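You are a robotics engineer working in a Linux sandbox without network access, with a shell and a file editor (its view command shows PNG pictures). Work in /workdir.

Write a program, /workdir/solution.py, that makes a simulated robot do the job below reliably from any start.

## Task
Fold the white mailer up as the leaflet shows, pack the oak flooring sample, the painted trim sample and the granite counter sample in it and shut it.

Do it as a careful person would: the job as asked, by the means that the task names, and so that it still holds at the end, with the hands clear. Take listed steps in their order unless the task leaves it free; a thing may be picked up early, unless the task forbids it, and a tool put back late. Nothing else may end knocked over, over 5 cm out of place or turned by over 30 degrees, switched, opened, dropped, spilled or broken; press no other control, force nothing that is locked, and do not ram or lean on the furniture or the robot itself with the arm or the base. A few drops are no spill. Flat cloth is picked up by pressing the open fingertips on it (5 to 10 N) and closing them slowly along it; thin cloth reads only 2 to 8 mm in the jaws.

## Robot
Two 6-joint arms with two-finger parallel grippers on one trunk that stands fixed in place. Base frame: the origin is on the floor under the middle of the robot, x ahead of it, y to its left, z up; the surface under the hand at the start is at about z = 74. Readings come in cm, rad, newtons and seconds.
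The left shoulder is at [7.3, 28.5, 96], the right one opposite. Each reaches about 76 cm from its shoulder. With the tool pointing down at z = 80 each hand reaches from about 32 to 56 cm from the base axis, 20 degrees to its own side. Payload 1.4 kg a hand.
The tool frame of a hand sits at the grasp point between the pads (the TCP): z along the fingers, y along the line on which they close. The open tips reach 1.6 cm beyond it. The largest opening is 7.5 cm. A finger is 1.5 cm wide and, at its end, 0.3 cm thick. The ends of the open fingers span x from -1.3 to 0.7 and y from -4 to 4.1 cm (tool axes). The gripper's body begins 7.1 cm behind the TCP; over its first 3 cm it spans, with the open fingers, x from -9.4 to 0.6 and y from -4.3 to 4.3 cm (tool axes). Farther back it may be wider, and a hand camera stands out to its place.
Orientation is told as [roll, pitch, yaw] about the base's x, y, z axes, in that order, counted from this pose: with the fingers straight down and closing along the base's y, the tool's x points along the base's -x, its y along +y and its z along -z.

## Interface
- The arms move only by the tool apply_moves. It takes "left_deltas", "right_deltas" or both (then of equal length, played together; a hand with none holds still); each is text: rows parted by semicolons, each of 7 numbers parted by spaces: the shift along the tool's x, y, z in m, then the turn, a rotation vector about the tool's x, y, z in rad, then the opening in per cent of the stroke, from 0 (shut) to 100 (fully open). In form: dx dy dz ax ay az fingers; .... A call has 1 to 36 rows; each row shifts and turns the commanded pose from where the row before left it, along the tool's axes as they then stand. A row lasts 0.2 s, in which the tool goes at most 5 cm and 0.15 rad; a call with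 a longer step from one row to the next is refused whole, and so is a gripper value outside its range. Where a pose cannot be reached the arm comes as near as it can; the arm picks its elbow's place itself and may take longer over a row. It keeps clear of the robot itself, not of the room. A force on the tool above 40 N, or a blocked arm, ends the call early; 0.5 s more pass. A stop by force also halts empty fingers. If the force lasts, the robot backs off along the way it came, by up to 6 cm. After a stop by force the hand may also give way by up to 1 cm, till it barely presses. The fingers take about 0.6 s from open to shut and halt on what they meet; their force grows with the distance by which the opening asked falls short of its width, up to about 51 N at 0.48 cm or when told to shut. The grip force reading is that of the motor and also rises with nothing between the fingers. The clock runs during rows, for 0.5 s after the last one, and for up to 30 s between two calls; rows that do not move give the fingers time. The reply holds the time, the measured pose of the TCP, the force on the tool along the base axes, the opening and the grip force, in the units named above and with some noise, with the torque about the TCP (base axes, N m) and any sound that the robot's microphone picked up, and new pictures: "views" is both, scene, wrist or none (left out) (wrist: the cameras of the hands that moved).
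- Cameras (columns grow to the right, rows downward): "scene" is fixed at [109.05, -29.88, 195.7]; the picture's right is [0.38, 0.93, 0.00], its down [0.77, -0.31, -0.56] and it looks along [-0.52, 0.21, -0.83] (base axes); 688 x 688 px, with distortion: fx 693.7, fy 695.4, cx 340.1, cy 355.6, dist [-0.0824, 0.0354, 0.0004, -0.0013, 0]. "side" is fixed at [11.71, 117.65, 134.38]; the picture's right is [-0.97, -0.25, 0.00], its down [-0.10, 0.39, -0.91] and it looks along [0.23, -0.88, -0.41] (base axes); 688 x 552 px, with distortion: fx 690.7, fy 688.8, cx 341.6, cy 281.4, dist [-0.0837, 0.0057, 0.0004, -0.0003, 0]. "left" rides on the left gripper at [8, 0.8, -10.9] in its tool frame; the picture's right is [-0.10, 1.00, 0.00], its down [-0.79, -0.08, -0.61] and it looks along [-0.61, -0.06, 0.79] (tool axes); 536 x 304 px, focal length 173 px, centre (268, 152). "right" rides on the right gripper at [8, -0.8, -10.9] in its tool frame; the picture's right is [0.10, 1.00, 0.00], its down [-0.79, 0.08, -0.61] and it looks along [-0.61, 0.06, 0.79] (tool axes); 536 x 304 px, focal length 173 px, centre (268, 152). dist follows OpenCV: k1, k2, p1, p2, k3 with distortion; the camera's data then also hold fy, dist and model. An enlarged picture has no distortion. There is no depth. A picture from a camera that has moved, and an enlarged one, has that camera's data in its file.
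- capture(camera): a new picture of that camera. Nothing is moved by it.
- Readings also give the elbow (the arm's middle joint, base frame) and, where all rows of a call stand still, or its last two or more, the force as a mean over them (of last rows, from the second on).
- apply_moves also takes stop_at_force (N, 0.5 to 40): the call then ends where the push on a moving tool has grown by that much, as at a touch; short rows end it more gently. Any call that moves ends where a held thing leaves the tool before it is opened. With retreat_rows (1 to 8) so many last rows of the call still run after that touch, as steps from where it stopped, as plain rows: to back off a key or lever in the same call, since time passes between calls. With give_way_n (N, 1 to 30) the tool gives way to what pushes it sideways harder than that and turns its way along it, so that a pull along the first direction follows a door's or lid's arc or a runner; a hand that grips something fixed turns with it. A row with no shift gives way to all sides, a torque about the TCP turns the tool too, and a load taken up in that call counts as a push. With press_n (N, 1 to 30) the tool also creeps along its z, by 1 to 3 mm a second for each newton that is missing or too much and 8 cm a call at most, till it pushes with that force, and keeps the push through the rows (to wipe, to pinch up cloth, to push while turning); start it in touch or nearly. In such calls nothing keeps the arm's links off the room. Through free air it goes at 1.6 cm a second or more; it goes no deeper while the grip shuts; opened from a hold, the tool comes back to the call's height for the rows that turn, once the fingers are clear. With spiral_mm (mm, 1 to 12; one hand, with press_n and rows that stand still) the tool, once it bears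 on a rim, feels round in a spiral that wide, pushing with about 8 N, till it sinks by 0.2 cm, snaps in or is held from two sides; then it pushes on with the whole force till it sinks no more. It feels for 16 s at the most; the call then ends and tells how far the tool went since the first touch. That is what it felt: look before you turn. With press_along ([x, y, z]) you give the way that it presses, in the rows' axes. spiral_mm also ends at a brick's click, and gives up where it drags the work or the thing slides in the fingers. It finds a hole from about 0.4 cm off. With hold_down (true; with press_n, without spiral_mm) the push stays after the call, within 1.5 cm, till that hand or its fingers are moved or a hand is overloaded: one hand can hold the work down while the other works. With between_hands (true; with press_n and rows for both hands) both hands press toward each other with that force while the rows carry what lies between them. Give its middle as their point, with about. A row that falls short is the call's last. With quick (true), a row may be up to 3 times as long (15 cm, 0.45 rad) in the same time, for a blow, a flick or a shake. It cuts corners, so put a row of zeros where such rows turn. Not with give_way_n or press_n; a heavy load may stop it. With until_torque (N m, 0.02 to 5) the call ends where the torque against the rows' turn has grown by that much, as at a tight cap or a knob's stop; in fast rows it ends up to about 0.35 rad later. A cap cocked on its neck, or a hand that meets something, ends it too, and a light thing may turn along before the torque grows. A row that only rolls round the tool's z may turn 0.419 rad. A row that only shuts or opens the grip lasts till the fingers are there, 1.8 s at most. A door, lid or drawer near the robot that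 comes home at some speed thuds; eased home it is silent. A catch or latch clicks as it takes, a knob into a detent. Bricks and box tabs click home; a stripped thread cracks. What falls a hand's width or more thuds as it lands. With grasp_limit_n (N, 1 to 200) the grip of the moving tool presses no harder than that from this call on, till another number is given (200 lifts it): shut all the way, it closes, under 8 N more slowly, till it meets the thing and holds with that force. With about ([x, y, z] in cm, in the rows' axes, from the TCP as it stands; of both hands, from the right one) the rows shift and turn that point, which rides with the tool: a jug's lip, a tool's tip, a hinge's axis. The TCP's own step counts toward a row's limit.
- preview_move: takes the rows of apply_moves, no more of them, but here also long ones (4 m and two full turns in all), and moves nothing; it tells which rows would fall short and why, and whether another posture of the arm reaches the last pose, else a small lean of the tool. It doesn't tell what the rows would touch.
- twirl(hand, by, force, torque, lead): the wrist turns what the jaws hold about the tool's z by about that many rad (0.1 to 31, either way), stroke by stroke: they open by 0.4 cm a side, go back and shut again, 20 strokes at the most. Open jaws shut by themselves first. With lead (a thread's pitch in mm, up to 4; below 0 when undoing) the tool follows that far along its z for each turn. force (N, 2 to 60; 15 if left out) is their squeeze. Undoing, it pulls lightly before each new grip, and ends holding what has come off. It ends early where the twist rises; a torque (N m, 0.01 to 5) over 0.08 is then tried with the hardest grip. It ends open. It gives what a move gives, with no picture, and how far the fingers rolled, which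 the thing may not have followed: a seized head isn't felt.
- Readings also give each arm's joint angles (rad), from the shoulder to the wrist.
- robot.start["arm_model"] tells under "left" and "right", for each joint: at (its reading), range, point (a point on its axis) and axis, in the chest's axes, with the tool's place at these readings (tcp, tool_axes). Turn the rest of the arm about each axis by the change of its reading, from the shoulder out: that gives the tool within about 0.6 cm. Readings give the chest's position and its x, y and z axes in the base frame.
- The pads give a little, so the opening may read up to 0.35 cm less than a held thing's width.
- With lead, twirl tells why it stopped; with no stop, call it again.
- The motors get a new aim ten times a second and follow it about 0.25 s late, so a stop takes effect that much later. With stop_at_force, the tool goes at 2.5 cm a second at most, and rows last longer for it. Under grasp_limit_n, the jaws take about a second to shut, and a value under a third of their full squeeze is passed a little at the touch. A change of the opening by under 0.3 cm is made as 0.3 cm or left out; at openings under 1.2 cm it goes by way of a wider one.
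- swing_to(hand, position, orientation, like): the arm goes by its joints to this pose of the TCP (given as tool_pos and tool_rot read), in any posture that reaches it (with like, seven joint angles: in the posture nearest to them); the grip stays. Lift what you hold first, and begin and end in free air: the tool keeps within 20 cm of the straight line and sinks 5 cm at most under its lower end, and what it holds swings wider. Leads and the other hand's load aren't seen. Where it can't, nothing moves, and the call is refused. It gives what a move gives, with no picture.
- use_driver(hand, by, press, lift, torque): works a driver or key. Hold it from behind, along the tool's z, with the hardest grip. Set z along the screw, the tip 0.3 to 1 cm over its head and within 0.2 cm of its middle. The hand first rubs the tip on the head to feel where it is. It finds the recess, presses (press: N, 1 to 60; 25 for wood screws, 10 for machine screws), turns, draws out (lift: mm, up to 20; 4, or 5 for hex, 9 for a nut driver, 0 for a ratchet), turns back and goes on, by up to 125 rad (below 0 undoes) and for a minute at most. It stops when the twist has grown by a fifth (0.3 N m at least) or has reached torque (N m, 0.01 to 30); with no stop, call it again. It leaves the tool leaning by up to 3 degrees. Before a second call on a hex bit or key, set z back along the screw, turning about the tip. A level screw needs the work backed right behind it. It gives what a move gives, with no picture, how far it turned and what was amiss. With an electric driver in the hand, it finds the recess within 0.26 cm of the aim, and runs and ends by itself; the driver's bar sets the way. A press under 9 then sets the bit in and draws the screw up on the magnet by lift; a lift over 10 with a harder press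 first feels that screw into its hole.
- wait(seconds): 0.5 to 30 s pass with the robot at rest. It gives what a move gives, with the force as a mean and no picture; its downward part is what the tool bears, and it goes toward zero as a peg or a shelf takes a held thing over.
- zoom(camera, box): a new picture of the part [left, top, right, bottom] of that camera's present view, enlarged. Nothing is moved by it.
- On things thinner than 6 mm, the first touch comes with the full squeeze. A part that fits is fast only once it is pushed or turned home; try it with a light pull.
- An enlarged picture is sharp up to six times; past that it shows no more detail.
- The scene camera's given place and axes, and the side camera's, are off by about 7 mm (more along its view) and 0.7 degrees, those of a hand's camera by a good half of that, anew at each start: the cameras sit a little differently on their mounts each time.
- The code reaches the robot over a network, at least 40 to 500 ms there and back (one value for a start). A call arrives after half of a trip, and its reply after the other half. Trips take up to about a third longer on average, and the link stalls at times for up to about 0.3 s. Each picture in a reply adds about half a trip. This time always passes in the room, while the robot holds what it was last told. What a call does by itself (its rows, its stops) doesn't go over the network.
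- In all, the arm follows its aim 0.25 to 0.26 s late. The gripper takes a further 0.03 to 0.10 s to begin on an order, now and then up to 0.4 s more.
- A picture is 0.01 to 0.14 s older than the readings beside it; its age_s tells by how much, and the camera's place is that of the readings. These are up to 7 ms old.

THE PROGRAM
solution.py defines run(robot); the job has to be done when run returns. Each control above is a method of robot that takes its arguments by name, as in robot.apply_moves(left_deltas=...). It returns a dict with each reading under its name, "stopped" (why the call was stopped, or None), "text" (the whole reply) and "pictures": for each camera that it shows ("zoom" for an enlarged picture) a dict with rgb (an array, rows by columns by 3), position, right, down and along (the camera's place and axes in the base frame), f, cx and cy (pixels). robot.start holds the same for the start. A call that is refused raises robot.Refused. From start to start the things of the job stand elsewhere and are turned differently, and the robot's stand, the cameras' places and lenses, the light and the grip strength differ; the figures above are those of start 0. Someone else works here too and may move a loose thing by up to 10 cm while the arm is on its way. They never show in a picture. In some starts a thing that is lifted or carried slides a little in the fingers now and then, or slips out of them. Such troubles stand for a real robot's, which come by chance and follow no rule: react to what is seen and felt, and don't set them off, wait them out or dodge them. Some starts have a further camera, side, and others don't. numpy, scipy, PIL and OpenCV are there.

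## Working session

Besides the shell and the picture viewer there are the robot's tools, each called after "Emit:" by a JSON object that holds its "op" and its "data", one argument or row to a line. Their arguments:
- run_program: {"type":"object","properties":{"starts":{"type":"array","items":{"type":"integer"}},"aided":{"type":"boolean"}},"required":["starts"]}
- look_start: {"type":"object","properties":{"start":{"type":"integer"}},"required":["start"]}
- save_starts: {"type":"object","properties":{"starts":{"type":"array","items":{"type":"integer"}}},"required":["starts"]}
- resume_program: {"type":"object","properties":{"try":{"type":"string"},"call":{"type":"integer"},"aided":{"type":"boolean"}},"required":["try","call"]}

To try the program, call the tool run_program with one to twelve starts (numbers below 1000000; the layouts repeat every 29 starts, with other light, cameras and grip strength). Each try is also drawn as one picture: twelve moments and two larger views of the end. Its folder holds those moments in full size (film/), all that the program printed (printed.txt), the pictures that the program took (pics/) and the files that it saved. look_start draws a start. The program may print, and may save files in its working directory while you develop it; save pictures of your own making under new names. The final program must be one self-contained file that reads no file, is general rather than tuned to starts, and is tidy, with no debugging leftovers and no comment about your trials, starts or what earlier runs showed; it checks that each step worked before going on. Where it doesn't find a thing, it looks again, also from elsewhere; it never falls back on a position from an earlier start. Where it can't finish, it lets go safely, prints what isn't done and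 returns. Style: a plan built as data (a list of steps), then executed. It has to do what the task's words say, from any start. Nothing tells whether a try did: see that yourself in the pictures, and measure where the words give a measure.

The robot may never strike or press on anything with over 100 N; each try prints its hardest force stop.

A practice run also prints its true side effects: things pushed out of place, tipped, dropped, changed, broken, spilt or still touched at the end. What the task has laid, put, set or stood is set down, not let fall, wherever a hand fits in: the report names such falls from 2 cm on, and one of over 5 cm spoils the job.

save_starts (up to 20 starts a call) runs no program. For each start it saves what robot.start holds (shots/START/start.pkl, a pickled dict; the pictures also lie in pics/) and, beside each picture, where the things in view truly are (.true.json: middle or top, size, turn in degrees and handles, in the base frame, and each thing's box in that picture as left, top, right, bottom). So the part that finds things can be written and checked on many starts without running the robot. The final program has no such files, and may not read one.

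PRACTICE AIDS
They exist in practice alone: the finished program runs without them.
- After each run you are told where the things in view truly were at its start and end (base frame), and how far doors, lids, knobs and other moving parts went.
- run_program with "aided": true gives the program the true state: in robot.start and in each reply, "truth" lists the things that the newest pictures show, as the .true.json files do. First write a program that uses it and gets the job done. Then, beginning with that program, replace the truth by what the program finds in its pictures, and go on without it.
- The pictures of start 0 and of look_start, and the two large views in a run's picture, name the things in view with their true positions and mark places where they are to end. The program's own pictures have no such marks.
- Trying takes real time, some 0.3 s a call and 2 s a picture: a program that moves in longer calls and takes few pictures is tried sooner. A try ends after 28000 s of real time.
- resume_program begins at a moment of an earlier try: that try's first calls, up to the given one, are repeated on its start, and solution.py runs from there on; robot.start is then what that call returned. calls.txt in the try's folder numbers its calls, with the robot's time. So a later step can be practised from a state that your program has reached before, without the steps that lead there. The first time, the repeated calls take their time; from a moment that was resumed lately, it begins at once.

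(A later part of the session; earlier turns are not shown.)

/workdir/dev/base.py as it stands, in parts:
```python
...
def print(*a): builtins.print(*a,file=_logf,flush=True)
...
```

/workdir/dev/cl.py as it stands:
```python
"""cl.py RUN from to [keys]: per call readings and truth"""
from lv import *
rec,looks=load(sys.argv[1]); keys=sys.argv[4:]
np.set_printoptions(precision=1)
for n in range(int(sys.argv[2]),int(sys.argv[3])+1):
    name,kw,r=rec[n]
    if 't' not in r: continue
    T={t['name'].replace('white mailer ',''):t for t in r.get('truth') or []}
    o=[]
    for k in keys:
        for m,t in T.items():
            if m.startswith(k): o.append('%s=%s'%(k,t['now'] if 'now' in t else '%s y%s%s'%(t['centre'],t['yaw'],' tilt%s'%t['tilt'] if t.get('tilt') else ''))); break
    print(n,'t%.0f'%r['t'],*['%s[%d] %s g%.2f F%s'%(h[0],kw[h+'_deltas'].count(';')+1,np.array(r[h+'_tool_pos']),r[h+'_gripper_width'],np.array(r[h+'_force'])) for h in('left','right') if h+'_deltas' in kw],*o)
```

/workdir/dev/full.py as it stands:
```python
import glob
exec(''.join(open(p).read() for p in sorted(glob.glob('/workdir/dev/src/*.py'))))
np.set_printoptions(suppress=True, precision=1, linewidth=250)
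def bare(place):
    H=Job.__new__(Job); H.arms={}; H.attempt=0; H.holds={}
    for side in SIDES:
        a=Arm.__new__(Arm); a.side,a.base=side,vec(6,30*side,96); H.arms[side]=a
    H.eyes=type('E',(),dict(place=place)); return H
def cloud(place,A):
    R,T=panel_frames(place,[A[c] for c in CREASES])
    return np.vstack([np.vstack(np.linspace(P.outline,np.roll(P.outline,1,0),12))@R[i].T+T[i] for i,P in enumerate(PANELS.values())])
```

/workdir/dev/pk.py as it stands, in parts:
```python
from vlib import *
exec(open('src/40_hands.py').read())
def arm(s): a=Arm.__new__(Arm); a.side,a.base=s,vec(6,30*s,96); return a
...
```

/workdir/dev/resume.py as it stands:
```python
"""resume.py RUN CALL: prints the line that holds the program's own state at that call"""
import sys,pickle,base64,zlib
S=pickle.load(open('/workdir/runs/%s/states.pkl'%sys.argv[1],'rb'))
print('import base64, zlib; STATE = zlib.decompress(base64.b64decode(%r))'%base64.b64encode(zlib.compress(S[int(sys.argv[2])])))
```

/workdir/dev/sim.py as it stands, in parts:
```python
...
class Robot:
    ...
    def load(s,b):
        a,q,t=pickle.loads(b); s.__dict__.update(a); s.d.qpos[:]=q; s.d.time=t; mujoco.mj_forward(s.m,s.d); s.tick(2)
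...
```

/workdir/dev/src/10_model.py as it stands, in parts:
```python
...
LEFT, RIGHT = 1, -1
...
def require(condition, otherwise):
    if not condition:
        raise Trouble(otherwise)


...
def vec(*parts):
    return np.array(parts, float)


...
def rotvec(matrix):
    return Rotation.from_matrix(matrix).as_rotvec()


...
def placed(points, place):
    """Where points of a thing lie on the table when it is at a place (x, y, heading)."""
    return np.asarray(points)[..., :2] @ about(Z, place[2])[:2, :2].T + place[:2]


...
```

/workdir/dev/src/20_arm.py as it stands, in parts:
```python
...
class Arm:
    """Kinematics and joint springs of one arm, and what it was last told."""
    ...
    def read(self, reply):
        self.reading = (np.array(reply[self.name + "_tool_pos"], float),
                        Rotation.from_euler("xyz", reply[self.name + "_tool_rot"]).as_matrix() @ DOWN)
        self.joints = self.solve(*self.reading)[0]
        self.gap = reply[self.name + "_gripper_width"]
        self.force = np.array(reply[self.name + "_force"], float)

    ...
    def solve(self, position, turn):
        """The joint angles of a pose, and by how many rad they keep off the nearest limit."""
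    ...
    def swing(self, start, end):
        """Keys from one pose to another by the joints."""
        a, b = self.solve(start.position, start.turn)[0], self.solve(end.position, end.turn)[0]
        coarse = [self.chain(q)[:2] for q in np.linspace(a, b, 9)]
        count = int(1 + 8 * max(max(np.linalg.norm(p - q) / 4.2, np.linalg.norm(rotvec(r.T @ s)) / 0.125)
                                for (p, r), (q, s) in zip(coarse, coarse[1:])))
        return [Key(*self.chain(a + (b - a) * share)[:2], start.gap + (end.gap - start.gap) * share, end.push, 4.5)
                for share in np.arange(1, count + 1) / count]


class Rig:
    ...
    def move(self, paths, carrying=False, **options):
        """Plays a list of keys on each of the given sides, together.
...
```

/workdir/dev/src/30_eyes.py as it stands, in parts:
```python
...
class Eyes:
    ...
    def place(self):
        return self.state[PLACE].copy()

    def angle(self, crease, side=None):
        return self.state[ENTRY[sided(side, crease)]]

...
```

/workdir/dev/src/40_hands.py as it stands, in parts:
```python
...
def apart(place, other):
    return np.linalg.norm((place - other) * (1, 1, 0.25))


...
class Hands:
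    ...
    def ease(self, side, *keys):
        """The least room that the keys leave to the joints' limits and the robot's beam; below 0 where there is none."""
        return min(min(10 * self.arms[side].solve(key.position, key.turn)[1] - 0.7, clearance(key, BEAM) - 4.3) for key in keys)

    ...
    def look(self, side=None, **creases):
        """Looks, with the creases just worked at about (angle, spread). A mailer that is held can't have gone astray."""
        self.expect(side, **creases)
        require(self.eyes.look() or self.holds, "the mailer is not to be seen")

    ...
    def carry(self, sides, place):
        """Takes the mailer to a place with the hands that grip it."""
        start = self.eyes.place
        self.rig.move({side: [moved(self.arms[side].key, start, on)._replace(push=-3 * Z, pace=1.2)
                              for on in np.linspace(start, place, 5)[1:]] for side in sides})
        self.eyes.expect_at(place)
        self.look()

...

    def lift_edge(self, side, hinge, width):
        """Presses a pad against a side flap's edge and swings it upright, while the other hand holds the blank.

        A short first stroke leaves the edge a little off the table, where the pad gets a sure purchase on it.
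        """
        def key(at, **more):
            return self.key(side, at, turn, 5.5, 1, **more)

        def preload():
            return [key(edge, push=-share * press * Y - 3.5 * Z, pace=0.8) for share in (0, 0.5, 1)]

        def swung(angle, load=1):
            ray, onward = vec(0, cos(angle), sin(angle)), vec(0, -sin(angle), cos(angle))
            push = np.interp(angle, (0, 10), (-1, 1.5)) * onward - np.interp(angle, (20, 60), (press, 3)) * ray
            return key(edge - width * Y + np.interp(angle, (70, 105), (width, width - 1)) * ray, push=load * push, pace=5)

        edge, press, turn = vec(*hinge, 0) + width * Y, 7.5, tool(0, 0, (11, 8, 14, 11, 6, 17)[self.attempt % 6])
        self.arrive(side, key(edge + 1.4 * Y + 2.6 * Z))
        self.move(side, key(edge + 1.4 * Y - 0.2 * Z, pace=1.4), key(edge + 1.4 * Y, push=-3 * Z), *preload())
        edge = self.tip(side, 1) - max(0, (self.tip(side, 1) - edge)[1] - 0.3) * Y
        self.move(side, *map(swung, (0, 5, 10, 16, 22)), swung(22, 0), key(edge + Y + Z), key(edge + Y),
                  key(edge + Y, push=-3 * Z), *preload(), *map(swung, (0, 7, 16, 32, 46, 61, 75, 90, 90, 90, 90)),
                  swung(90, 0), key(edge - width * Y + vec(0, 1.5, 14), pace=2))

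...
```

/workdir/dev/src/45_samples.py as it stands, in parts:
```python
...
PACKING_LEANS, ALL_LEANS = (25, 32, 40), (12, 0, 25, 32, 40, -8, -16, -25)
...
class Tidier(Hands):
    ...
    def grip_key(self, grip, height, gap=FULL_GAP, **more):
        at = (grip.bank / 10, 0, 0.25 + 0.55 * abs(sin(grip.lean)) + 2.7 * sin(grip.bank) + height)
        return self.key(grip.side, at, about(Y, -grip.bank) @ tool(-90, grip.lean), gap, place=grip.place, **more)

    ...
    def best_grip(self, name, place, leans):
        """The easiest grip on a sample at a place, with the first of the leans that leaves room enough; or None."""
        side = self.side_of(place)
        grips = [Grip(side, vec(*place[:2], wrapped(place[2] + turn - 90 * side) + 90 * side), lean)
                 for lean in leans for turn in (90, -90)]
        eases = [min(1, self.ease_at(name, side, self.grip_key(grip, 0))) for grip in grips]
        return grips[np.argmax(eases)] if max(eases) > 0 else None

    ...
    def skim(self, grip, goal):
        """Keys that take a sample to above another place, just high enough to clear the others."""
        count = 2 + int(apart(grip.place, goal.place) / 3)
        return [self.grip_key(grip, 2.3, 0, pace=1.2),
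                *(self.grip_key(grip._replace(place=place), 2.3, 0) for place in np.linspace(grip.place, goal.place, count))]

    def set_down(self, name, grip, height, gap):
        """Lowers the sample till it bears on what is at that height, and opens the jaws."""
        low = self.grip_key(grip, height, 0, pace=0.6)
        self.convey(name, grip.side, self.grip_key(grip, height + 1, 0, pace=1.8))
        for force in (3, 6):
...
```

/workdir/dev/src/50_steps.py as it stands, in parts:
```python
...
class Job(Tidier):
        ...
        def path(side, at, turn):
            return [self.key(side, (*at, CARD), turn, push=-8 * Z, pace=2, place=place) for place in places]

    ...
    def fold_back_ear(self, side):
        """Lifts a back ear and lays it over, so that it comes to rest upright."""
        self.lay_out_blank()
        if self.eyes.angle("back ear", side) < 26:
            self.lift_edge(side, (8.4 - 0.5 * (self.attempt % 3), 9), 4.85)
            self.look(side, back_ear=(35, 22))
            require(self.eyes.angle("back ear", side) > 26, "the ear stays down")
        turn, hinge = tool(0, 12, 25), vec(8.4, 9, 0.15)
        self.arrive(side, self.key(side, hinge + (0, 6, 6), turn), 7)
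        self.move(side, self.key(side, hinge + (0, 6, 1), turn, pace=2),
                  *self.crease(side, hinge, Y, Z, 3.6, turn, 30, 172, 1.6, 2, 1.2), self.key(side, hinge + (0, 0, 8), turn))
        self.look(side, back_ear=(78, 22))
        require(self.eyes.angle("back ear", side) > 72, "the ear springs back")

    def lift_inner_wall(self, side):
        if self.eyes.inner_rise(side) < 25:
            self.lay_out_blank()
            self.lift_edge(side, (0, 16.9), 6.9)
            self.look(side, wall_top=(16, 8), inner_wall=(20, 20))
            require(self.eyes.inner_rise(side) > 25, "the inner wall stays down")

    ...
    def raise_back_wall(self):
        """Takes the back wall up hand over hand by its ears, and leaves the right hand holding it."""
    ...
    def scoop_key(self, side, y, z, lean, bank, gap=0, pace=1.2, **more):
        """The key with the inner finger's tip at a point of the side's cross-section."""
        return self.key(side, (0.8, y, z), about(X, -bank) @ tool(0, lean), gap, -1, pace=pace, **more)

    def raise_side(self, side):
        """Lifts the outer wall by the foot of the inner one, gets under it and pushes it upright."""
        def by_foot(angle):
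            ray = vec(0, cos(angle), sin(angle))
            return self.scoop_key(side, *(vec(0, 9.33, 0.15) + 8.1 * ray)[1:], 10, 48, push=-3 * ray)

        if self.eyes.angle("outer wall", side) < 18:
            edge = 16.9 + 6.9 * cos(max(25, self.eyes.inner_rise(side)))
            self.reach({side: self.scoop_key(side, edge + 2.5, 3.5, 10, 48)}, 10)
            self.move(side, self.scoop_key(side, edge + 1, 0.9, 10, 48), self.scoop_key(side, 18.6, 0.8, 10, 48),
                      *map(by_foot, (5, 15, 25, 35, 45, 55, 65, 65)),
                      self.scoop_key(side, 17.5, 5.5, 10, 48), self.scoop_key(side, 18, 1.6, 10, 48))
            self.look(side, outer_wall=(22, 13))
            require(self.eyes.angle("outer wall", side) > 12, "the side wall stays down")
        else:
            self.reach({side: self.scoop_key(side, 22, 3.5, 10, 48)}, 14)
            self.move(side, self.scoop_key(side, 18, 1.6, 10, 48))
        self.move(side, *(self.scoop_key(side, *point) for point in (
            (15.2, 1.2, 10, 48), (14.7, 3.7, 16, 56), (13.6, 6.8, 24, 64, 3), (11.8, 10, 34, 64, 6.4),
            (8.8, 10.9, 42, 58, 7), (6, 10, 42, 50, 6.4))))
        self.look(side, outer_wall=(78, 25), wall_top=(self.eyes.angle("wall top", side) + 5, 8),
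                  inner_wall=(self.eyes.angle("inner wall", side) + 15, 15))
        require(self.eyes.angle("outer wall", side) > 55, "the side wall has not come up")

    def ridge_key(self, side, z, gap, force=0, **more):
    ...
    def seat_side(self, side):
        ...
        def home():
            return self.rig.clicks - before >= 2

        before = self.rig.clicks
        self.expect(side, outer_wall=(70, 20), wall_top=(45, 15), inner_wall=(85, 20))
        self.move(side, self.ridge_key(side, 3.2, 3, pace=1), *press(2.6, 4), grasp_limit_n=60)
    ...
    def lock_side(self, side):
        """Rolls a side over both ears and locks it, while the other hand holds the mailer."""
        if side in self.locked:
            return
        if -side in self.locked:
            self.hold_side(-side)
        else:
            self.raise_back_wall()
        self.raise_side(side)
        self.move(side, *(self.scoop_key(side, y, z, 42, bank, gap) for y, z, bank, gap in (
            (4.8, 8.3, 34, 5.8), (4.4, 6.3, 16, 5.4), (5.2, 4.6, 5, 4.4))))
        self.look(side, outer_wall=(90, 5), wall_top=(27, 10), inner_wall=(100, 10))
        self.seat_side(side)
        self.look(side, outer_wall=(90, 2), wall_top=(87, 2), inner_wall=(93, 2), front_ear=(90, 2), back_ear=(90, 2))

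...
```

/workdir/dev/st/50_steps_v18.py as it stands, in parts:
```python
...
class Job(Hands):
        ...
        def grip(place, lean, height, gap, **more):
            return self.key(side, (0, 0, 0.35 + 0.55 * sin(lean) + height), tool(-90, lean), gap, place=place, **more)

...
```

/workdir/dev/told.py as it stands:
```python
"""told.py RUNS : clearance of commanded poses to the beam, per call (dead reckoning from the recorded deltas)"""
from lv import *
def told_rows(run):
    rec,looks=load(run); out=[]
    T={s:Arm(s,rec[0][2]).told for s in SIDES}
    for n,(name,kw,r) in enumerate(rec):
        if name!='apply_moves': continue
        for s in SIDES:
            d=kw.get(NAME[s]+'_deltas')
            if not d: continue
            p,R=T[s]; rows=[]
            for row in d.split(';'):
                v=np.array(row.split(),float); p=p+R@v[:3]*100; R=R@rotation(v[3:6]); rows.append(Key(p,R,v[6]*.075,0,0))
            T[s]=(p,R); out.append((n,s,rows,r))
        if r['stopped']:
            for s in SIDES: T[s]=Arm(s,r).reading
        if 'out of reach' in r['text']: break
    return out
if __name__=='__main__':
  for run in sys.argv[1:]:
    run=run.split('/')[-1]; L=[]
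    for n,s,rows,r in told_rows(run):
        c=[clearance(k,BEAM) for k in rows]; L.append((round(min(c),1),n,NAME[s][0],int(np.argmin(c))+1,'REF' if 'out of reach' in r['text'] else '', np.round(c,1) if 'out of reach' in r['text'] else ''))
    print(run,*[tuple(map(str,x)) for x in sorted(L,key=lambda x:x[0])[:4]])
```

```bash
cd /workdir/dev; cat > t88.py <<'EOF'
from full import *
import collections
rng=np.random.default_rng(0)
def variants(H,grip,goal):
    count = 3 + int(apart(grip.place, goal.place) / 3)
    sh=np.linspace(0,1,count)
    out={}
    for name,powers in (('straight',(1,1,1)),('late turn',(1,1,2.5)),('early turn',(1,1,.45)),('x first',(.4,1,1)),('x first, late',(.4,1,2))):
        pl=grip.place+(goal.place-grip.place)*sh[:,None]**np.array(powers)
        out[name]=H.ease(grip.side,*[H.grip_key(grip._replace(place=p),2.3,0) for p in pl])
    return out
n=0; bad=[]; 
for i in range(1500):
    by=rng.uniform(-7,2); H=bare(vec(38,by,0)); H.bench=vec(38,by,0); H.eyes.samples={}; H.eyes.rims=lambda: vec((100,0,80),(100,1,80))
    side=rng.choice([1,-1]); place=vec(rng.uniform(20,56),by+side*rng.uniform(28,55),rng.uniform(-90,90))
    g=H.best_grip('granite counter sample',place,PACKING_LEANS)
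    if g is None: continue
    n+=1
    beside=g._replace(place=vec(*placed((-1,20*g.side),H.eyes.place),0))
    v=variants(H,g,beside)
    if v['straight']<0: bad.append(v); print(place,g.place[2].round(),g.lean,{k:round(x,1) for k,x in v.items()}) if len(bad)<25 else 0
print(n,len(bad),{k:sum(v[k]<0 for v in bad) for k in bad[0]},sum(max(v.values())<0 for v in bad))
EOF
python3 t88.py
```

```text
[ 20.1  52.6 -84. ] 186.0 25 {'straight': np.float64(-4.3), 'late turn': np.float64(-0.0), 'early turn': np.float64(-3.8), 'x first': np.float64(-0.0), 'x first, late': np.float64(2.2)}
[23.8 41.3 76.9] 167.0 25 {'straight': np.float64(-3.4), 'late turn': np.float64(0.4), 'early turn': np.float64(-4.3), 'x first': np.float64(0.4), 'x first, late': np.float64(1.3)}
[ 20.5 -50.   86.6] -183.0 25 {'straight': np.float64(-4.3), 'late turn': np.float64(0.1), 'early turn': np.float64(-4.3), 'x first': np.float64(-0.0), 'x first, late': np.float64(2.1)}
[ 25.4 -52.6  70.2] -200.0 25 {'straight': np.float64(-1.3), 'late turn': np.float64(1.8), 'early turn': np.float64(-2.1), 'x first': np.float64(1.8), 'x first, late': np.float64(3.2)}
[28.4 50.1 76.2] 166.0 25 {'straight': np.float64(-0.7), 'late turn': np.float64(1.9), 'early turn': np.float64(-0.7), 'x first': np.float64(1.9), 'x first, late': np.float64(3.2)}
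[ 26.6 -49.8  56.2] -214.0 25 {'straight': np.float64(-0.3), 'late turn': np.float64(2.3), 'early turn': np.float64(-2.5), 'x first': np.float64(2.3), 'x first, late': np.float64(3.1)}
[ 26.6 -52.1  54.2] -216.0 25 {'straight': np.float64(-0.2), 'late turn': np.float64(2.4), 'early turn': np.float64(-2.0), 'x first': np.float64(2.3), 'x first, late': np.float64(3.4)}
[ 24.1 -41.1 -89.9] -180.0 25 {'straight': np.float64(-2.7), 'late turn': np.float64(1.1), 'early turn': np.float64(-4.3), 'x first': np.float64(0.9), 'x first, late': np.float64(2.5)}
[ 22.4 -54.2  57.8] -212.0 25 {'straight': np.float64(-2.4), 'late turn': np.float64(1.3), 'early turn': np.float64(-2.1), 'x first': np.float64(1.3), 'x first, late': np.float64(2.9)}
[26.6 47.3 71.6] 162.0 25 {'straight': np.float64(-1.9), 'late turn': np.float64(1.2), 'early turn': np.float64(-3.5), 'x first': np.float64(1.2), 'x first, late': np.float64(2.8)}
[27.9 36.8 53.2] 143.0 25 {'straight': np.float64(-1.8), 'late turn': np.float64(0.3), 'early turn': np.float64(-3.6), 'x first': np.float64(0.3), 'x first, late': np.float64(0.3)}
[ 29.8 -44.3 -58.7] -149.0 25 {'straight': np.float64(-0.2), 'late turn': np.float64(2.0), 'early turn': np.float64(-1.3), 'x first': np.float64(2.0), 'x first, late': np.float64(3.2)}
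[ 21.2 -59.9  57.1] -213.0 25 {'straight': np.float64(-2.7), 'late turn': np.float64(1.1), 'early turn': np.float64(1.9), 'x first': np.float64(1.3), 'x first, late': np.float64(2.8)}
[29.3 28.8 49.1] 139.0 25 {'straight': np.float64(-1.0), 'late turn': np.float64(0.9), 'early turn': np.float64(-2.4), 'x first': np.float64(0.9), 'x first, late': np.float64(0.9)}
[ 27.6 -32.7 -67.4] -157.0 25 {'straight': np.float64(-1.5), 'late turn': np.float64(1.5), 'early turn': np.float64(-3.3), 'x first': np.float64(1.4), 'x first, late': np.float64(2.9)}
[ 26.5  42.2 -87.2] 183.0 25 {'straight': np.float64(-1.2), 'late turn': np.float64(1.7), 'early turn': np.float64(-3.8), 'x first': np.float64(1.8), 'x first, late': np.float64(3.1)}
[ 22.7 -51.   53.9] -216.0 25 {'straight': np.float64(-2.1), 'late turn': np.float64(1.4), 'early turn': np.float64(-4.1), 'x first': np.float64(1.4), 'x first, late': np.float64(2.9)}
[ 22.7  47.4 -63.2] 207.0 25 {'straight': np.float64(-2.4), 'late turn': np.float64(1.3), 'early turn': np.float64(-4.3), 'x first': np.float64(1.2), 'x first, late': np.float64(2.9)}
[ 23.9  39.2 -72.7] 197.0 25 {'straight': np.float64(-2.1), 'late turn': np.float64(1.4), 'early turn': np.float64(-4.3), 'x first': np.float64(1.4), 'x first, late': np.float64(2.0)}
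[ 20.1 -51.4 -29.7] -120.0 25 {'straight': np.float64(-1.2), 'late turn': np.float64(-4.3), 'early turn': np.float64(2.0), 'x first': np.float64(-0.4), 'x first, late': np.float64(-2.1)}
[31.4 41.6 27.2] 117.0 25 {'straight': np.float64(-0.2), 'late turn': np.float64(0.1), 'early turn': np.float64(-0.1), 'x first': np.float64(0.1), 'x first, late': np.float64(0.1)}
[ 20.1 -54.4 -88.7] -179.0 25 {'straight': np.float64(-4.3), 'late turn': np.float64(-0.3), 'early turn': np.float64(-0.2), 'x first': np.float64(-0.1), 'x first, late': np.float64(0.9)}
[ 25.5 -38.8 -80.5] -170.0 25 {'straight': np.float64(-2.2), 'late turn': np.float64(1.2), 'early turn': np.float64(-4.3), 'x first': np.float64(1.1), 'x first, late': np.float64(2.8)}
[ 21.7 -49.2 -87.9] -178.0 25 {'straight': np.float64(-4.2), 'late turn': np.float64(0.2), 'early turn': np.float64(-4.3), 'x first': np.float64(0.2), 'x first, late': np.float64(2.1)}
1258 104 {'straight': np.int64(104), 'late turn': np.int64(13), 'early turn': np.int64(91), 'x first': np.int64(6), 'x first, late': np.int64(4)} 1
```

```bash
cd /workdir/dev; grep -n -B4 -A6 "blocked" ../runs/045_start87/log.txt | cut -c1-330 | head -30; python3 cl.py 045_start87 42 50 | cut -c1-250; grep -l "blocked" ../runs/0{38,39,40,43,45}_start*/log.txt; grep -i -A3 "hardest\|side effect" ../runs/045_start87/*.txt | head
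```

```text
17-  L7 c37 t50 slide_blank<lay_out_blank q0.96 [36.6 -8.7 -0.5] d [ 0.9  0.  -0.5]
18-== crease the left back ear call 37 t50
19-  L8 c41 t55 reach<arrive q0.94 [36.7 -8.8 -0.7] d [ 1.  -0.1 -0.7]
20-  L9 c47 t68 fold_back_ear q0.78 [36.7 -8.7 -0.8] d [ 1.  -0.  -0.8] lbe=43(42)
21:     call 48 stopped in row 7 (left hand): the arm was blocked; the commanded pose is now the measured one
22:  TROUBLE stopped in row 7 (left hand): the arm was blocked; the commanded pose is now the measured one @ fold_back_ear>arrive>reach>travel>move call 48 | l tip [ 8.8 14.8  7.1] gap 0.00 F [-6.3  3.3  0.9] | r tip [4.  5.6 0.8] gap 0.00 F [1.4 0.  0. ]
23-  L10 c53 t77 back_off q0.93 [36.7 -9.1 -0.7] d [ 1.   0.  -0.7]
24-== crease the left back ear attempt 1 call 53 t77
25-  L11 c57 t80 reach<arrive q0.93 [36.7 -9.1 -0.6] d [ 1.  -0.  -0.6]
26-  L12 c62 t89 fold_back_ear q0.95 [36.7 -9.2 -0.7] d [ 1.  -0.1 -0.7] lbe=93(92)
27-== crease the left inner wall call 62 t89
28-  L13 c66 t93 reach<arrive q0.94 [36.7 -9.2 -0.8] d [ 1.  -0.1 -0.8]
42 t58 r[7] [ 39.4 -15.5  75.6] g0.00 F[-0.1 -0.4 22.8]
43 t61 l[8] [44.   3.  76.2] g5.56 F[-4.9 11.4  3.5]
44 t68 l[31] [45.5 -1.1 89.4] g5.50 F[-2.7  0.8 -0.5]
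48 t72 l[7] [43.8  7.5 81.7] g0.00 F[-6.3  3.3  0.9]
49 t74 l[6] [42.4  9.6 89.3] g2.50 F[-0.6 -0.1 -2.9]
50 t77 r[9] [ 39.6 -16.4  84.5] g2.50 F[ 0.6  0.8 -1.5]
../runs/045_start87/log.txt
```

```bash
cd /workdir/dev; python3 - <<'EOF'
from told import *
np.set_printoptions(precision=2,suppress=True)
for n,s,rows,r in told_rows('045_start87'):
    if n in (44,48) and s==LEFT:
        a=Arm(LEFT,r)
        for k in rows[-8:]: q,m=a.solve(k.position,k.turn); print(n,k.position,q,'%.2f'%m, 'cam',k.position+k.turn@vec(8,.8,-10.9))
        print(r['text'][:900])
rec,_=load('045_start87')
print([ (t['name'],t.get('centre'),t.get('size'),t.get('yaw')) for t in rec[0][2]['truth'] if 'mailer' not in t['name'] or 'leaflet' in t['name']])
EOF
```

```text
44 [43.54 -2.04 79.28] [-0.6   1.22  0.67  1.21  0.15 -0.62] 0.12 cam [36.18  0.17 90.43]
44 [43.54 -2.04 79.28] [-0.6   1.22  0.67  1.21  0.15 -0.62] 0.12 cam [36.18  0.17 90.43]
44 [43.97 -1.74 80.38] [-0.6   1.2   0.67  1.23  0.15 -0.62] 0.12 cam [36.46  0.47 91.43]
44 [44.28 -1.36 83.01] [-0.59  1.17  0.63  1.29  0.15 -0.61] 0.10 cam [36.64  0.95 93.95]
44 [44.3  -0.98 84.95] [-0.58  1.16  0.57  1.36  0.15 -0.6 ] 0.07 cam [36.66  1.36 95.89]
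44 [44.21 -0.64 86.55] [-0.58  1.17  0.48  1.44  0.15 -0.6 ] 0.04 cam [36.64  1.66 97.55]
44 [45.68 -1.3  88.02] [-0.57  1.26  0.25  1.52  0.15 -0.59] 0.00 cam [37.47  1.42 98.44]
44 [46.11 -1.28 90.48] [-0.57  1.21  0.25  1.52  0.15 -0.59] 0.00 cam [ 37.46   1.73 100.46]
t: 67.7
left_tool_pos: [45.51, -1.1, 89.43]
left_tool_rot: [-0.186, -0.031, 0.012]
left_force: [-2.7, 0.8, -0.5]
left_wrist_torque: [0.0, -0.03, 0.01]
left_gripper_width: 5.5
left_gripper_force: 0.1
left_joint angles: [0.572, 1.19, 0.0, 0.319, 1.501, 1.433, 0.59]
left_elbow: [28.3, 15.6, 105.81]
right_tool_pos: [39.39, -15.4, 75.57]
right_tool_rot: [0.258, -0.042, 0.154]
right_force: [1.6, -0.7, 24.1]
right_wrist_torque: [0.03, -0.02, 0.03]
right_gripper_width: 0.0
right_gripper_force: 39.7
right_joint angles: [0.283, 0.73, 0.0, 1.792, 0.543, 1.319, 0.133]
right_elbow: [24.8, -24.5, 115.7]
left joints allow a turn about the tool's z of: [0.0, -1.396]
chest position: [-0.03, 0.02, 96.0]
chest axes: [[1.0, 0.0, 0.0003], [0.0, 1.0, -0.0001], [-0.0003, 0.0001, 1.0]]
48 [45.94 -1.35 90.11] [-0.57  1.22  0.24  1.52  0.15 -0.58] -0.00 cam [ 37.4    1.71 100.17]
48 [45.02  0.82 88.69] [-0.53  1.11  0.53  1.43  0.2  -0.54] 0.05 cam [37.42  3.81 99.49]
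48 [45.96  1.99 87.16] [-0.49  1.    0.8   1.22  0.23 -0.51] 0.20 cam [37.98  5.58 97.5 ]
48 [46.01  3.62 85.51] [-0.45  0.89  1.08  1.    0.27 -0.47] 0.44 cam [37.63  7.75 95.32]
48 [45.14  5.59 83.82] [-0.41  0.78  1.35  0.79  0.3  -0.43] 0.75 cam [36.36 10.22 93.03]
48 [43.36  7.78 82.17] [-0.37  0.67  1.62  0.57  0.33 -0.39] 0.96 cam [34.18 12.86 90.73]
48 [43.15  7.86 80.55] [-0.37  0.7   1.64  0.54  0.33 -0.39] 0.99 cam [34.08 12.9  89.26]
t: 71.7
left_tool_pos: [43.77, 7.48, 81.7]
left_tool_rot: [-0.421, -0.183, -0.004]
left_force: [-6.3, 3.3, 0.9]
left_wrist_torque: [0.02, -0.03, 0.01]
left_gripper_width: 0.0
left_gripper_force: 38.6
left_joint angles: [0.38, 0.656, 0.0, 1.674, 0.485, 1.248, 0.393]
left_elbow: [22.79, 23.32, 116.9]
right_tool_pos: [39.38, -15.08, 75.95]
right_tool_rot: [0.286, -0.036, 0.145]
right_force: [1.4, 0.0, 0.0]
right_wrist_torque: [0.08, 0.07, -0.03]
right_gripper_width: 0.0
right_gripper_force: 39.0
right_joint angles: [0.279, 0.726, 0.0, 1.787, 0.553, 1.292, 0.14]
right_elbow: [24.81, -24.61, 115.71]
left joints allow a turn about the tool's z of: [2.443, -1.571]
chest position: [0.0, 0.01, 96.0]
chest axes: [[1.0, 0.0, 0.0], [0.0, 1.0, 0.0], [0.0, 0.0, 1.0]]
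stops so far: 1
stopped in row 7 (left hand): the arm was blocked; the commanded pose is now the measured one
[('oak flooring sample', [43.6, 31.4, 74.8], [10.0, 5.4, 1.6], 80.0), ('painted trim sample', [50.5, -41.6, 74.8], [9.0, 5.4, 1.6], 10.0), ('granite counter sample', [28.6, -39.9, 74.8], [7.6, 5.0, 1.6], 11.0)]
```

View /workdir/runs/045_start87/film.png

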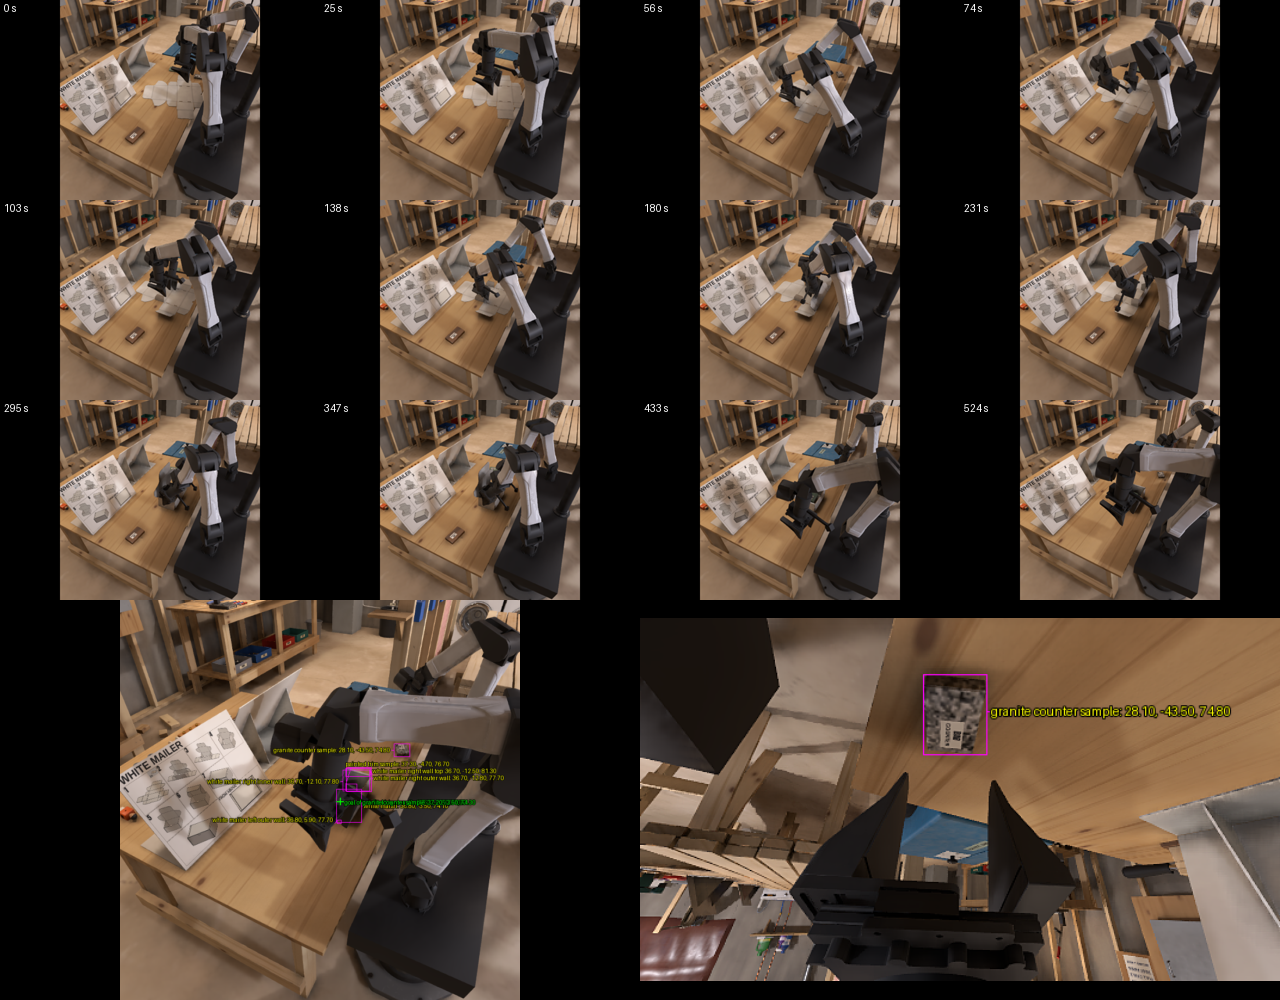

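```bash
cd /workdir/dev; python3 - <<'EOF'
import re
def sub(path,a,b):
    s=open(path).read(); assert s.count(a)==1,(path,a,s.count(a)); open(path,'w').write(s.replace(a,b))
S='src/50_steps.py'
sub(S,"""            return self.rig.clicks - before >= 2

        before = self.rig.clicks
""","""            return self.rig.clicks >= 2 * (len(self.locked) + 1)

""")
sub(S,"self.lift_edge(side, (8.4 - 0.5 * (self.attempt % 3), 9), 4.85)","self.lift_edge(side, (8.4 - 0.5 * (self.attempt % 3), 9), 4.85, 90)")
sub(S,"""            self.lift_edge(side, (0, 16.9), 6.9)
            self.look(side, wall_top=(16, 8), inner_wall=(20, 20))""","""            self.lift_edge(side, (0, 16.9), 6.9, 102)
            self.look(side, wall_top=(18, 8), inner_wall=(23, 20))""")
sub(S,"self.scoop_key(side, 17.5, 5.5, 10, 48), self.scoop_key(side, 18, 1.6, 10, 48))","self.scoop_key(side, 17.5, 5.5, 10, 48), self.scoop_key(side, 18, 1.3, 10, 50))")
sub(S,"self.move(side, self.scoop_key(side, 18, 1.6, 10, 48))\n        self.move(side, *(self.scoop_key(side, *point) for point in (\n            (15.2, 1.2, 10, 48),",
      "self.move(side, self.scoop_key(side, 18, 1.3, 10, 50))\n        before = self.eyes.place\n        self.move(side, *(self.scoop_key(side, *point) for point in (\n            (15.2, 1, 10, 52),")
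sub(S,"""        require(self.eyes.angle("outer wall", side) > 55, "the side wall has not come up")
""","""        require(self.eyes.angle("outer wall", side) > 55 and apart(before, self.eyes.place) < 3, "the side wall has not come up")
""")
sub(S,"""            self.raise_back_wall()
        self.raise_side(side)
""","""            self.raise_back_wall()
        if apart(self.eyes.place, self.bench) > 4:
            self.carry((-side,), self.bench + X)
        self.raise_side(side)
""")
H='src/40_hands.py'
sub(H,"def lift_edge(self, side, hinge, width):\n        \"\"\"Presses a pad against a side flap's edge and swings it upright,","def lift_edge(self, side, hinge, width, end):\n        \"\"\"Presses a pad against a side flap's edge and swings it up to an angle,")
sub(H,"""*map(swung, (0, 7, 16, 32, 46, 61, 75, 90, 90, 90, 90)),
                  swung(90, 0),""","""*map(swung, (0, 7, 16, *range(32, end - 6, 14), *[end] * 4)),
                  swung(end, 0),""")
A='src/20_arm.py'
sub(A,"""        count = int(1 + 8 * max(max(np.linalg.norm(p - q) / 4.2, np.linalg.norm(rotvec(r.T @ s)) / 0.125)
                                for (p, r), (q, s) in zip(coarse, coarse[1:])))
""","""        rows = [8 * max(np.linalg.norm(p - q) / 4.2, np.linalg.norm(rotvec(r.T @ s)) / 0.125) for (p, r), (q, s) in zip(coarse, coarse[1:])]
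        count = int(1 + max(*rows, *np.abs(b - a) / 0.18))
""")
T='src/45_samples.py'
sub(T,'''        """Keys that take a sample to above another place, just high enough to clear the others."""
        count = 2 + int(apart(grip.place, goal.place) / 3)
        return [self.grip_key(grip, 2.3, 0, pace=1.2),
                *(self.grip_key(grip._replace(place=place), 2.3, 0) for place in np.linspace(grip.place, goal.place, count))]
''','''        """Keys that take a sample to above another place, just high enough to clear the others.

        Where the straight way brings the hand near the robot's beam, it goes outward first, or turns late or early.
        """
        shares = np.linspace(0, 1, 3 + int(apart(grip.place, goal.place) / 3))[:, None]
        paths = [[self.grip_key(grip._replace(place=place), 2.3, 0) for place in grip.place + (goal.place - grip.place) * shares ** powers]
                 for powers in vec((1, 1, 1), (1, 1, 2.5), (0.4, 1, 1), (0.4, 1, 2), (1, 1, 0.45))]
        return [self.grip_key(grip, 2.3, 0, pace=1.2), *max(paths, key=lambda path: min(1.8, self.ease(grip.side, *path[1:-1])))]
''')
EOF
python3 -c "print(list(range(32,90-6,14)),list(range(32,102-6,14)))"; cat build.sh; cat exp/head.py; cat pre.py | head -40
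```

```text
[32, 46, 60, 74] [32, 46, 60, 74, 88]
#!/bin/bash
# usage: build.sh final | build.sh ['python lines appended to the dev build']
cd /workdir/dev
if [ "$1" = final ]; then cat src/*.py > ../solution.py; else (cat src/*.py exp/head.py; [ -n "$RES" ] && python3 resume.py ${RES/:/ }; echo "$1") > ../solution.py; fi
python3 -m py_compile ../solution.py && wc -l ../solution.py


# ================================================================ development only
import pickle, traceback, time, os
np.set_printoptions(suppress=True, precision=1, linewidth=250)
def log(*a):
    open('log.txt', 'a').write(' '.join(str(x) for x in a) + '\n')
def short(n): return ''.join(w[0] for w in n.split()) if ' ' in n else n
class Tap:
    """Records every call."""
    def __init__(s, robot): s.r = robot; s.start = robot.start; s.Refused = robot.Refused; s.n = 0; s.rec = []; s.T = {}; s.looks = []; s.t = 0; s.pics = 0; s.keep('start', {}, robot.start)
    def keep(s, name, kw, r):
        s.rec.append((name, kw, {k: v for k, v in r.items() if k != 'pictures'})); s.t = r.get('t', s.t)
        for t in r.get('truth') or []: s.T[t['name'].replace('white mailer ', '').replace('lid wing', 'wing').replace('tuck flap', 'tuck')] = (s.n, t)
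    def dump(s): pickle.dump((s.rec, s.looks), open('rec.pkl', 'wb'))
    def __getattr__(s, name):
        f = getattr(s.r, name)
        def call(**kw):
            r = f(**kw); s.n += 1; s.keep(name, kw, r)
            extra = [l for l in r['text'].split('\n') if not l.startswith(('t:', 'left_', 'right_', 'chest', 'truth', 'stops so far')) and 'pics/' not in l and 'joints allow' not in l and l.strip()]
            if extra and name not in ('zoom', 'capture'): log('     call', s.n, '|'.join(extra)[:200])
            return r
        return call
import sys
def caller():
    f = sys._getframe(2); names = []
    while f:
        if isinstance(f.f_locals.get('self'), Hands) and f.f_code.co_name not in ('look', '<genexpr>'): names.append(f.f_code.co_name)
        f = f.f_back
    return '<'.join(names[:2])
_accept, _update, _find, _perform, _run, _back = Eyes.accept, Eyes.update, Eyes.find, perform, run, Job.back_off
shown = {}
def accept(self, fit): self.last = fit; return _accept(self, fit)
def update(self, *a):
    R = self.rig.robot; prior = self.state.copy(), self.covariance.copy(); t0 = time.process_time(); ok = _update(self, *a); f = self.last; out = []
    for c in CREASES:
        v = f.state[ENTRY[c]]; n, t = R.T.get(c, (-9, {})); t = t.get('now') if n > R.n - 4 else None
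        if abs(v - shown.get(c, 0)) > 6 or t is not None and abs(v - t) > 7 and abs(t - shown.get(c + 't', 0)) > 5: shown[c] = v; shown[c + 't'] = t or 0; out.append('%s=%.0f%s' % (short(c), v, '' if t is None else '(%.0f)' % t))
    b = R.T.get('white mailer', (0, None))[1]; d = f.state[PLACE] - vec(*b['centre'][:2], wrapped(b['yaw'] + 90)) if b else 0
    log('  L%d c%d t%.0f %s' % (len(R.looks), R.n, R.t, caller()), 'q%.2f%s' % (f.share, '' if ok else ' LOST'), f.state[PLACE], 'd', d, *out, *(['tilt %.0f' % b['tilt']] if b and (b.get('tilt') or 0) > 3 else []), *(['cpu %.1f' % (time.process_time() - t0)] if time.process_time() - t0 > 2.5 else []))
    R.looks.append(dict(call=R.n, tag=caller(), prior=prior, state=f.state.copy(), args=a, arms={s: (m.joints.copy(), m.gap) for s, m in self.rig.arms.items()}, views=[(cv2.imencode('.jpg', v.rgb, [1, 97, cv2.IMWRITE_JPEG_SAMPLING_FACTOR, cv2.IMWRITE_JPEG_SAMPLING_FACTOR_444])[1], v.f, v.centre, v.position, v.axes, v.part, v.errors) for v in self.views]))
    return ok
def find(self, name, *a):
    ok = _find(self, name, *a); t = self.rig.robot.T.get(name, (0, None))[1]; p = self.samples.get(name, np.zeros(3))
    log('     find', name[:5], p if ok else 'NONE', *(['d', vec(*(p[:2] - t['centre'][:2]), wrapped(p[2] - t['yaw'], 180))] if t else [])); return ok
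def snapshot(job):
    E = job.eyes
    return dict(arms={s: {**m.__dict__, 'key': tuple(m.key)} for s, m in job.arms.items()}, eyes={k: v for k, v in E.__dict__.items() if k not in ('rig', 'views', 'tables', 'last', 'scene')},
                scene={**E.scene, 'rgb': E.scene['rgb'].shape}, job={k: v for k, v in job.__dict__.items() if k not in ('rig', 'arms', 'eyes', 'way_back')}, shown=dict(shown))
states = {}
def perform(job, step, troubles):
    R = job.rig.robot
    def action(job, *a):
        log('==', step.what, *(['attempt', job.attempt] if job.attempt else []), 'call', R.n, 't%.0f' % R.t)
        if step in PLAN: states[R.n] = pickle.dumps({**snapshot(job), 'step': step.what}); pickle.dump(states, open('states.pkl', 'wb'))
        try: step.action(job, *a)
        except troubles as e:
            tb = traceback.extract_tb(e.__traceback__)
            log('  TROUBLE', e, '@', '>'.join(f.name for f in tb[1:] if f.name != 'require'), 'call', R.n, *['| %s tip %s gap %.2f F %s' % (NAME[s][0], job.tip(s), m.gap, m.force) for s, m in job.arms.items()]); raise
        finally: R.dump()
        if step.action is Job.choose_places: log('     work', job.work, 'bench', job.bench)
    if STOP and step.what.startswith(STOP): raise KeyboardInterrupt
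    return _perform(job, step._replace(action=action, tries=min(step.tries, TRIES)), troubles)
Eyes.accept, Eyes.update, Eyes.find = accept, update, find
STATE, STOP, TRIES = None, None, 9
def run(robot):
    R = Tap(robot)
    try:
        if STATE is None: return _run(R)
        S = pickle.loads(STATE); job = Job.__new__(Job); job.rig = Rig(R); job.arms = job.rig.arms; job.eyes = E = Eyes.__new__(Eyes); job.way_back = []
        job.__dict__.update(S['job']); E.__dict__.update(S['eyes'], rig=job.rig, views=[], tables=[], scene={**S['scene'], 'rgb': np.zeros(S['scene']['rgb'], np.uint8)}); shown.update(S['shown'])
        for s, a in S['arms'].items(): job.arms[s].__dict__.update({**a, 'key': Key(*a['key'])})
        for step in PLAN[[p.what for p in PLAN].index(S['step']):]:
            if perform(job, step, (Trouble, robot.Refused)): return log('GAVE UP')
    except KeyboardInterrupt: log('STOP')
    except Exception: log(traceback.format_exc())
    finally: R.dump(); log('END t%.0f calls %d' % (R.t, R.n))
"""pre-flight: runs the built solution.py on the stand-in with a layout. usage: [N=lines] [FILM=s] pre.py START"""
import sys,os,pickle,time; sys.path.insert(0,'/workdir/dev'); import sim, numpy as np, lay
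s=int(sys.argv[1]); d='/tmp/pre%d'%s; os.makedirs(d,exist_ok=True); os.chdir(d); os.system('rm -f %s/*'%d)
p,S=lay.layout(s); r=sim.Robot(box=p,samples={n:q for n,(q,_) in S.items()},edge=lay.EDGE[s],crease=1.3,pics=True,err=1.,seed=s)
r.every=float(os.environ.get('FILM',0)); t=time.time()
g={'__name__':'sol'}; exec(open('/workdir/solution.py').read(),g); g['run'](r)
os.system('cut -c1-190 log.txt | tail -%s'%os.environ.get('N','12')); print(r.near,'%.0fs'%(time.time()-t)); print({k:(round(v),r.when[k]) for k,v in r.hits.items() if v>1 and not any(w in k[0] for w in('pad','blade'))})
if r.film: r.sheet(cols=6,size=320,film=r.film[::1+len(r.film)//37])
```

```bash
cd /workdir/dev; ./build.sh TRIES=5; (GAP=1 N=14 python3 pre.py 0 > /tmp/p0.txt 2>&1 &  GAP=1 N=14 python3 pre.py 4 > /tmp/p4.txt 2>&1; wait); cat /tmp/p0.txt /tmp/p4.txt | cut -c1-200; grep -h "inner wall call" -A2 /tmp/pre0/log.txt /tmp/pre4/log.txt | cut -c1-150; grep -h TROUBLE /tmp/pre0/log.txt /tmp/pre4/log.txt | cut -c1-150; nproc
```

```text
1945 ../solution.py
  L80 c431 t558 lower_lid<shut_lid q0.67 [ 40.1   0.  -10.3] d [ 0.1 -0.2  0.2] lid=45(75) tuck=121(58)
  L81 c435 t560 lower_lid<shut_lid q0.75 [ 40.3   0.1 -10.8] d [ 0.1 -0.1  0. ] lid=70(85)
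  L82 c441 t571 shut_lid q0.86 [ 40.3   0.2 -10.7] d [ 0.1 -0.1  0.1] lid=56(56) tuck=54(53) cpu 3.5
  TROUBLE the lid springs up @ shut_lid call 441 | l tip [-17.8  34.1  15.9] gap 7.50 F [5.  0.6 0.7] | r tip [-4.1 38.4 15.8] gap 7.50 F [ 0.7  0.7 -3.4]
  L83 c446 t576 back_off q0.90 [ 40.2   0.2 -10.6] d [ 0.1 -0.   0.1]
== shut the lid attempt 3 call 446 t576
  L84 c450 t580 reach<lower_lid q0.85 [ 40.2   0.3 -10.7] d [0.1 0.  0. ]
  L85 c455 t586 lower_lid<shut_lid q0.66 [ 40.3   0.2 -10.9] d [ 0.1 -0.  -0. ] lid=42(65) tuck=106(53) lwt=93(80)
  L86 c459 t588 lower_lid<shut_lid q0.68 [ 40.3   0.2 -10.7] d [ 0.1 -0.1  0.1] lid=47(77) tuck=121(53) cpu 2.6
  L87 c463 t590 lower_lid<shut_lid q0.70 [ 40.2   0.3 -10.7] d [ 0.1 -0.1 -0. ] lid=59(87)
  L88 c469 t602 shut_lid q0.76 [39.   0.9 -3.2] d [ 0.2 -0.  -0. ] tuck=95(53)
  TROUBLE the lid springs up @ shut_lid call 469 | l tip [-11.7  35.7  16.1] gap 7.50 F [5.  0.7 0.7] | r tip [-7.8 38.  15.7] gap 7.50 F [ 0.7  0.7 -3.4]
== let go call 469 t602
END t605 calls 471
Could not shut the lid: the lid springs up. Not done: shut the lid.
{'hh': (3.4, 'lrail', 'rrail', 464.4), 'beam': (3.0, 'rw2', 'beam', 466.8)} 172s
{('lrail', 'topL'): (78, 268), ('rrail', 'topR'): (78, 301), ('lrail', 'wingL'): (61, 404), ('lpbase', 'wingL'): (56, 404), ('rpweb', 'tuck'): (20, 426), ('rnweb', 'tuck'): (2, 476)}
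  L80 c425 t547 lower_lid<shut_lid q0.67 [38.5  0.3 -5.8] d [ 0.1 -0.2  0.1] lid=52(76) tuck=130(56)
  L81 c429 t550 lower_lid<shut_lid q0.71 [38.5  0.3 -5.7] d [ 0.1 -0.2  0.1] lid=64(87) tuck=122(54)
  L82 c435 t561 shut_lid q0.78 [37.5  0.7 -1.2] d [ 0.2 -0.  -0.1] lid=55(56) tuck=95(55)
  TROUBLE the lid springs up @ shut_lid call 435 | l tip [-10.6  36.3  16. ] gap 7.50 F [5.  0.8 0.8] | r tip [-9.3 37.5 15.8] gap 7.50 F [ 0.9  0.7 -3.4]
  L83 c440 t566 back_off q0.87 [37.5  0.7 -1.1] d [ 0.1 -0.  -0. ] tuck=57(55) cpu 3.1
== shut the lid attempt 3 call 440 t566
  L84 c444 t570 reach<lower_lid q0.85 [37.5  0.7 -1.1] d [ 0.1 -0.   0. ]
  L85 c449 t575 lower_lid<shut_lid q0.66 [37.7  0.7 -2. ] d [ 0.2 -0.1 -0.1] lid=42(65) tuck=106(55)
  L86 c453 t577 lower_lid<shut_lid q0.65 [37.7  0.7 -1.9] d [ 0.1 -0.2  0.1] lid=49(77) tuck=129(55)
  L87 c457 t580 lower_lid<shut_lid q0.79 [37.7  0.7 -2.2] d [ 0.2 -0.1 -0.1] lid=85(86)
  L88 c463 t591 shut_lid q0.78 [37.   1.   1.5] d [ 0.2 -0.  -0.2] lid=55(56) tuck=98(54)
  TROUBLE the lid springs up @ shut_lid call 463 | l tip [-9.  36.8 15.9] gap 7.50 F [ 1.1 -0.6 -3.3] | r tip [-10.9  36.9  16.1] gap 7.50 F [ 5.1 -0.5  0.8]
== let go call 463 t591
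END t595 calls 465
Could not shut the lid: the lid springs up. Not done: shut the lid.
{'hh': (3.4, 'lrail', 'rrail', 454.1), 'beam': (2.4, 'rw2', 'beam', 471.8)} 163s
{('lrail', 'topL'): (67, 256), ('rpweb', 'wingR'): (5, 268), ('rrail', 'topR'): (74, 288), ('lrail', 'wingL'): (63, 394), ('lpbase', 'wingL'): (59, 394)}
== crease the left inner wall call 68 t84
  L14 c72 t86 reach<arrive q0.83 [36.8  0.   0.5] d [ 0.2 -0.1 -0.2]
  L15 c77 t96 lift_inner_wall q0.82 [36.8 -0.1  0.7] d [ 0.2 -0.1 -0.2] lwt=19(12) liw=36(41)
--
== crease the right inner wall call 95 t122
  L20 c99 t125 reach<arrive q0.81 [36.8 -0.   0.9] d [ 0.2 -0.  -0.2]
  L21 c104 t135 lift_inner_wall q0.81 [36.8  0.1  0.7] d [ 0.2 -0.  -0.1] rwt=19(13) riw=35(40)
--
== crease the left inner wall call 63 t72
  L14 c67 t75 reach<arrive q0.83 [36.2 -0.2 -0.6] d [ 0.2 -0.  -0.1]
  L15 c72 t85 lift_inner_wall q0.81 [36.2 -0.3 -0.3] d [ 0.2 -0.  -0.1] lwt=20(12) liw=35(40)
--
== crease the right inner wall call 90 t110
  L20 c94 t113 reach<arrive q0.81 [36.3 -0.3 -0.2] d [ 0.3 -0.  -0.1] rwt=6(0)
  L21 c99 t123 lift_inner_wall q0.81 [36.2 -0.2 -0.4] d [ 0.3 -0.  -0. ] rwt=19(12) riw=35(40)
  TROUBLE the lid springs up @ shut_lid call 385 | l tip [-13.6  36.1  16. ] gap 7.50 F [5.  0.7 0.8] | r tip [-8.2 37.6 15.8] gap 7.50 F [ 1.   0.7 -
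  TROUBLE the lid springs up @ shut_lid call 413 | l tip [-16.   35.1  16. ] gap 7.50 F [5.  0.7 0.8] | r tip [-6.2 38.1 15.7] gap 7.50 F [ 0.8  0.7 -
  TROUBLE the lid springs up @ shut_lid call 441 | l tip [-17.8  34.1  15.9] gap 7.50 F [5.  0.6 0.7] | r tip [-4.1 38.4 15.8] gap 7.50 F [ 0.7  0.7 -
  TROUBLE the lid springs up @ shut_lid call 469 | l tip [-11.7  35.7  16.1] gap 7.50 F [5.  0.7 0.7] | r tip [-7.8 38.  15.7] gap 7.50 F [ 0.7  0.7 -
  TROUBLE the lid springs up @ shut_lid call 379 | l tip [-11.7  36.5  16. ] gap 7.50 F [ 1.3 -0.5 -3. ] | r tip [-8.9 37.2 15.9] gap 7.50 F [ 1.   0.
  TROUBLE the lid springs up @ shut_lid call 407 | l tip [-14.3  35.5  16.1] gap 7.50 F [5.  0.8 0.8] | r tip [-7.6 37.8 15.7] gap 7.50 F [ 1.   0.7 -
  TROUBLE the lid springs up @ shut_lid call 435 | l tip [-10.6  36.3  16. ] gap 7.50 F [5.  0.8 0.8] | r tip [-9.3 37.5 15.8] gap 7.50 F [ 0.9  0.7 -
  TROUBLE the lid springs up @ shut_lid call 463 | l tip [-9.  36.8 15.9] gap 7.50 F [ 1.1 -0.6 -3.3] | r tip [-10.9  36.9  16.1] gap 7.50 F [ 5.1 -0.
2
```

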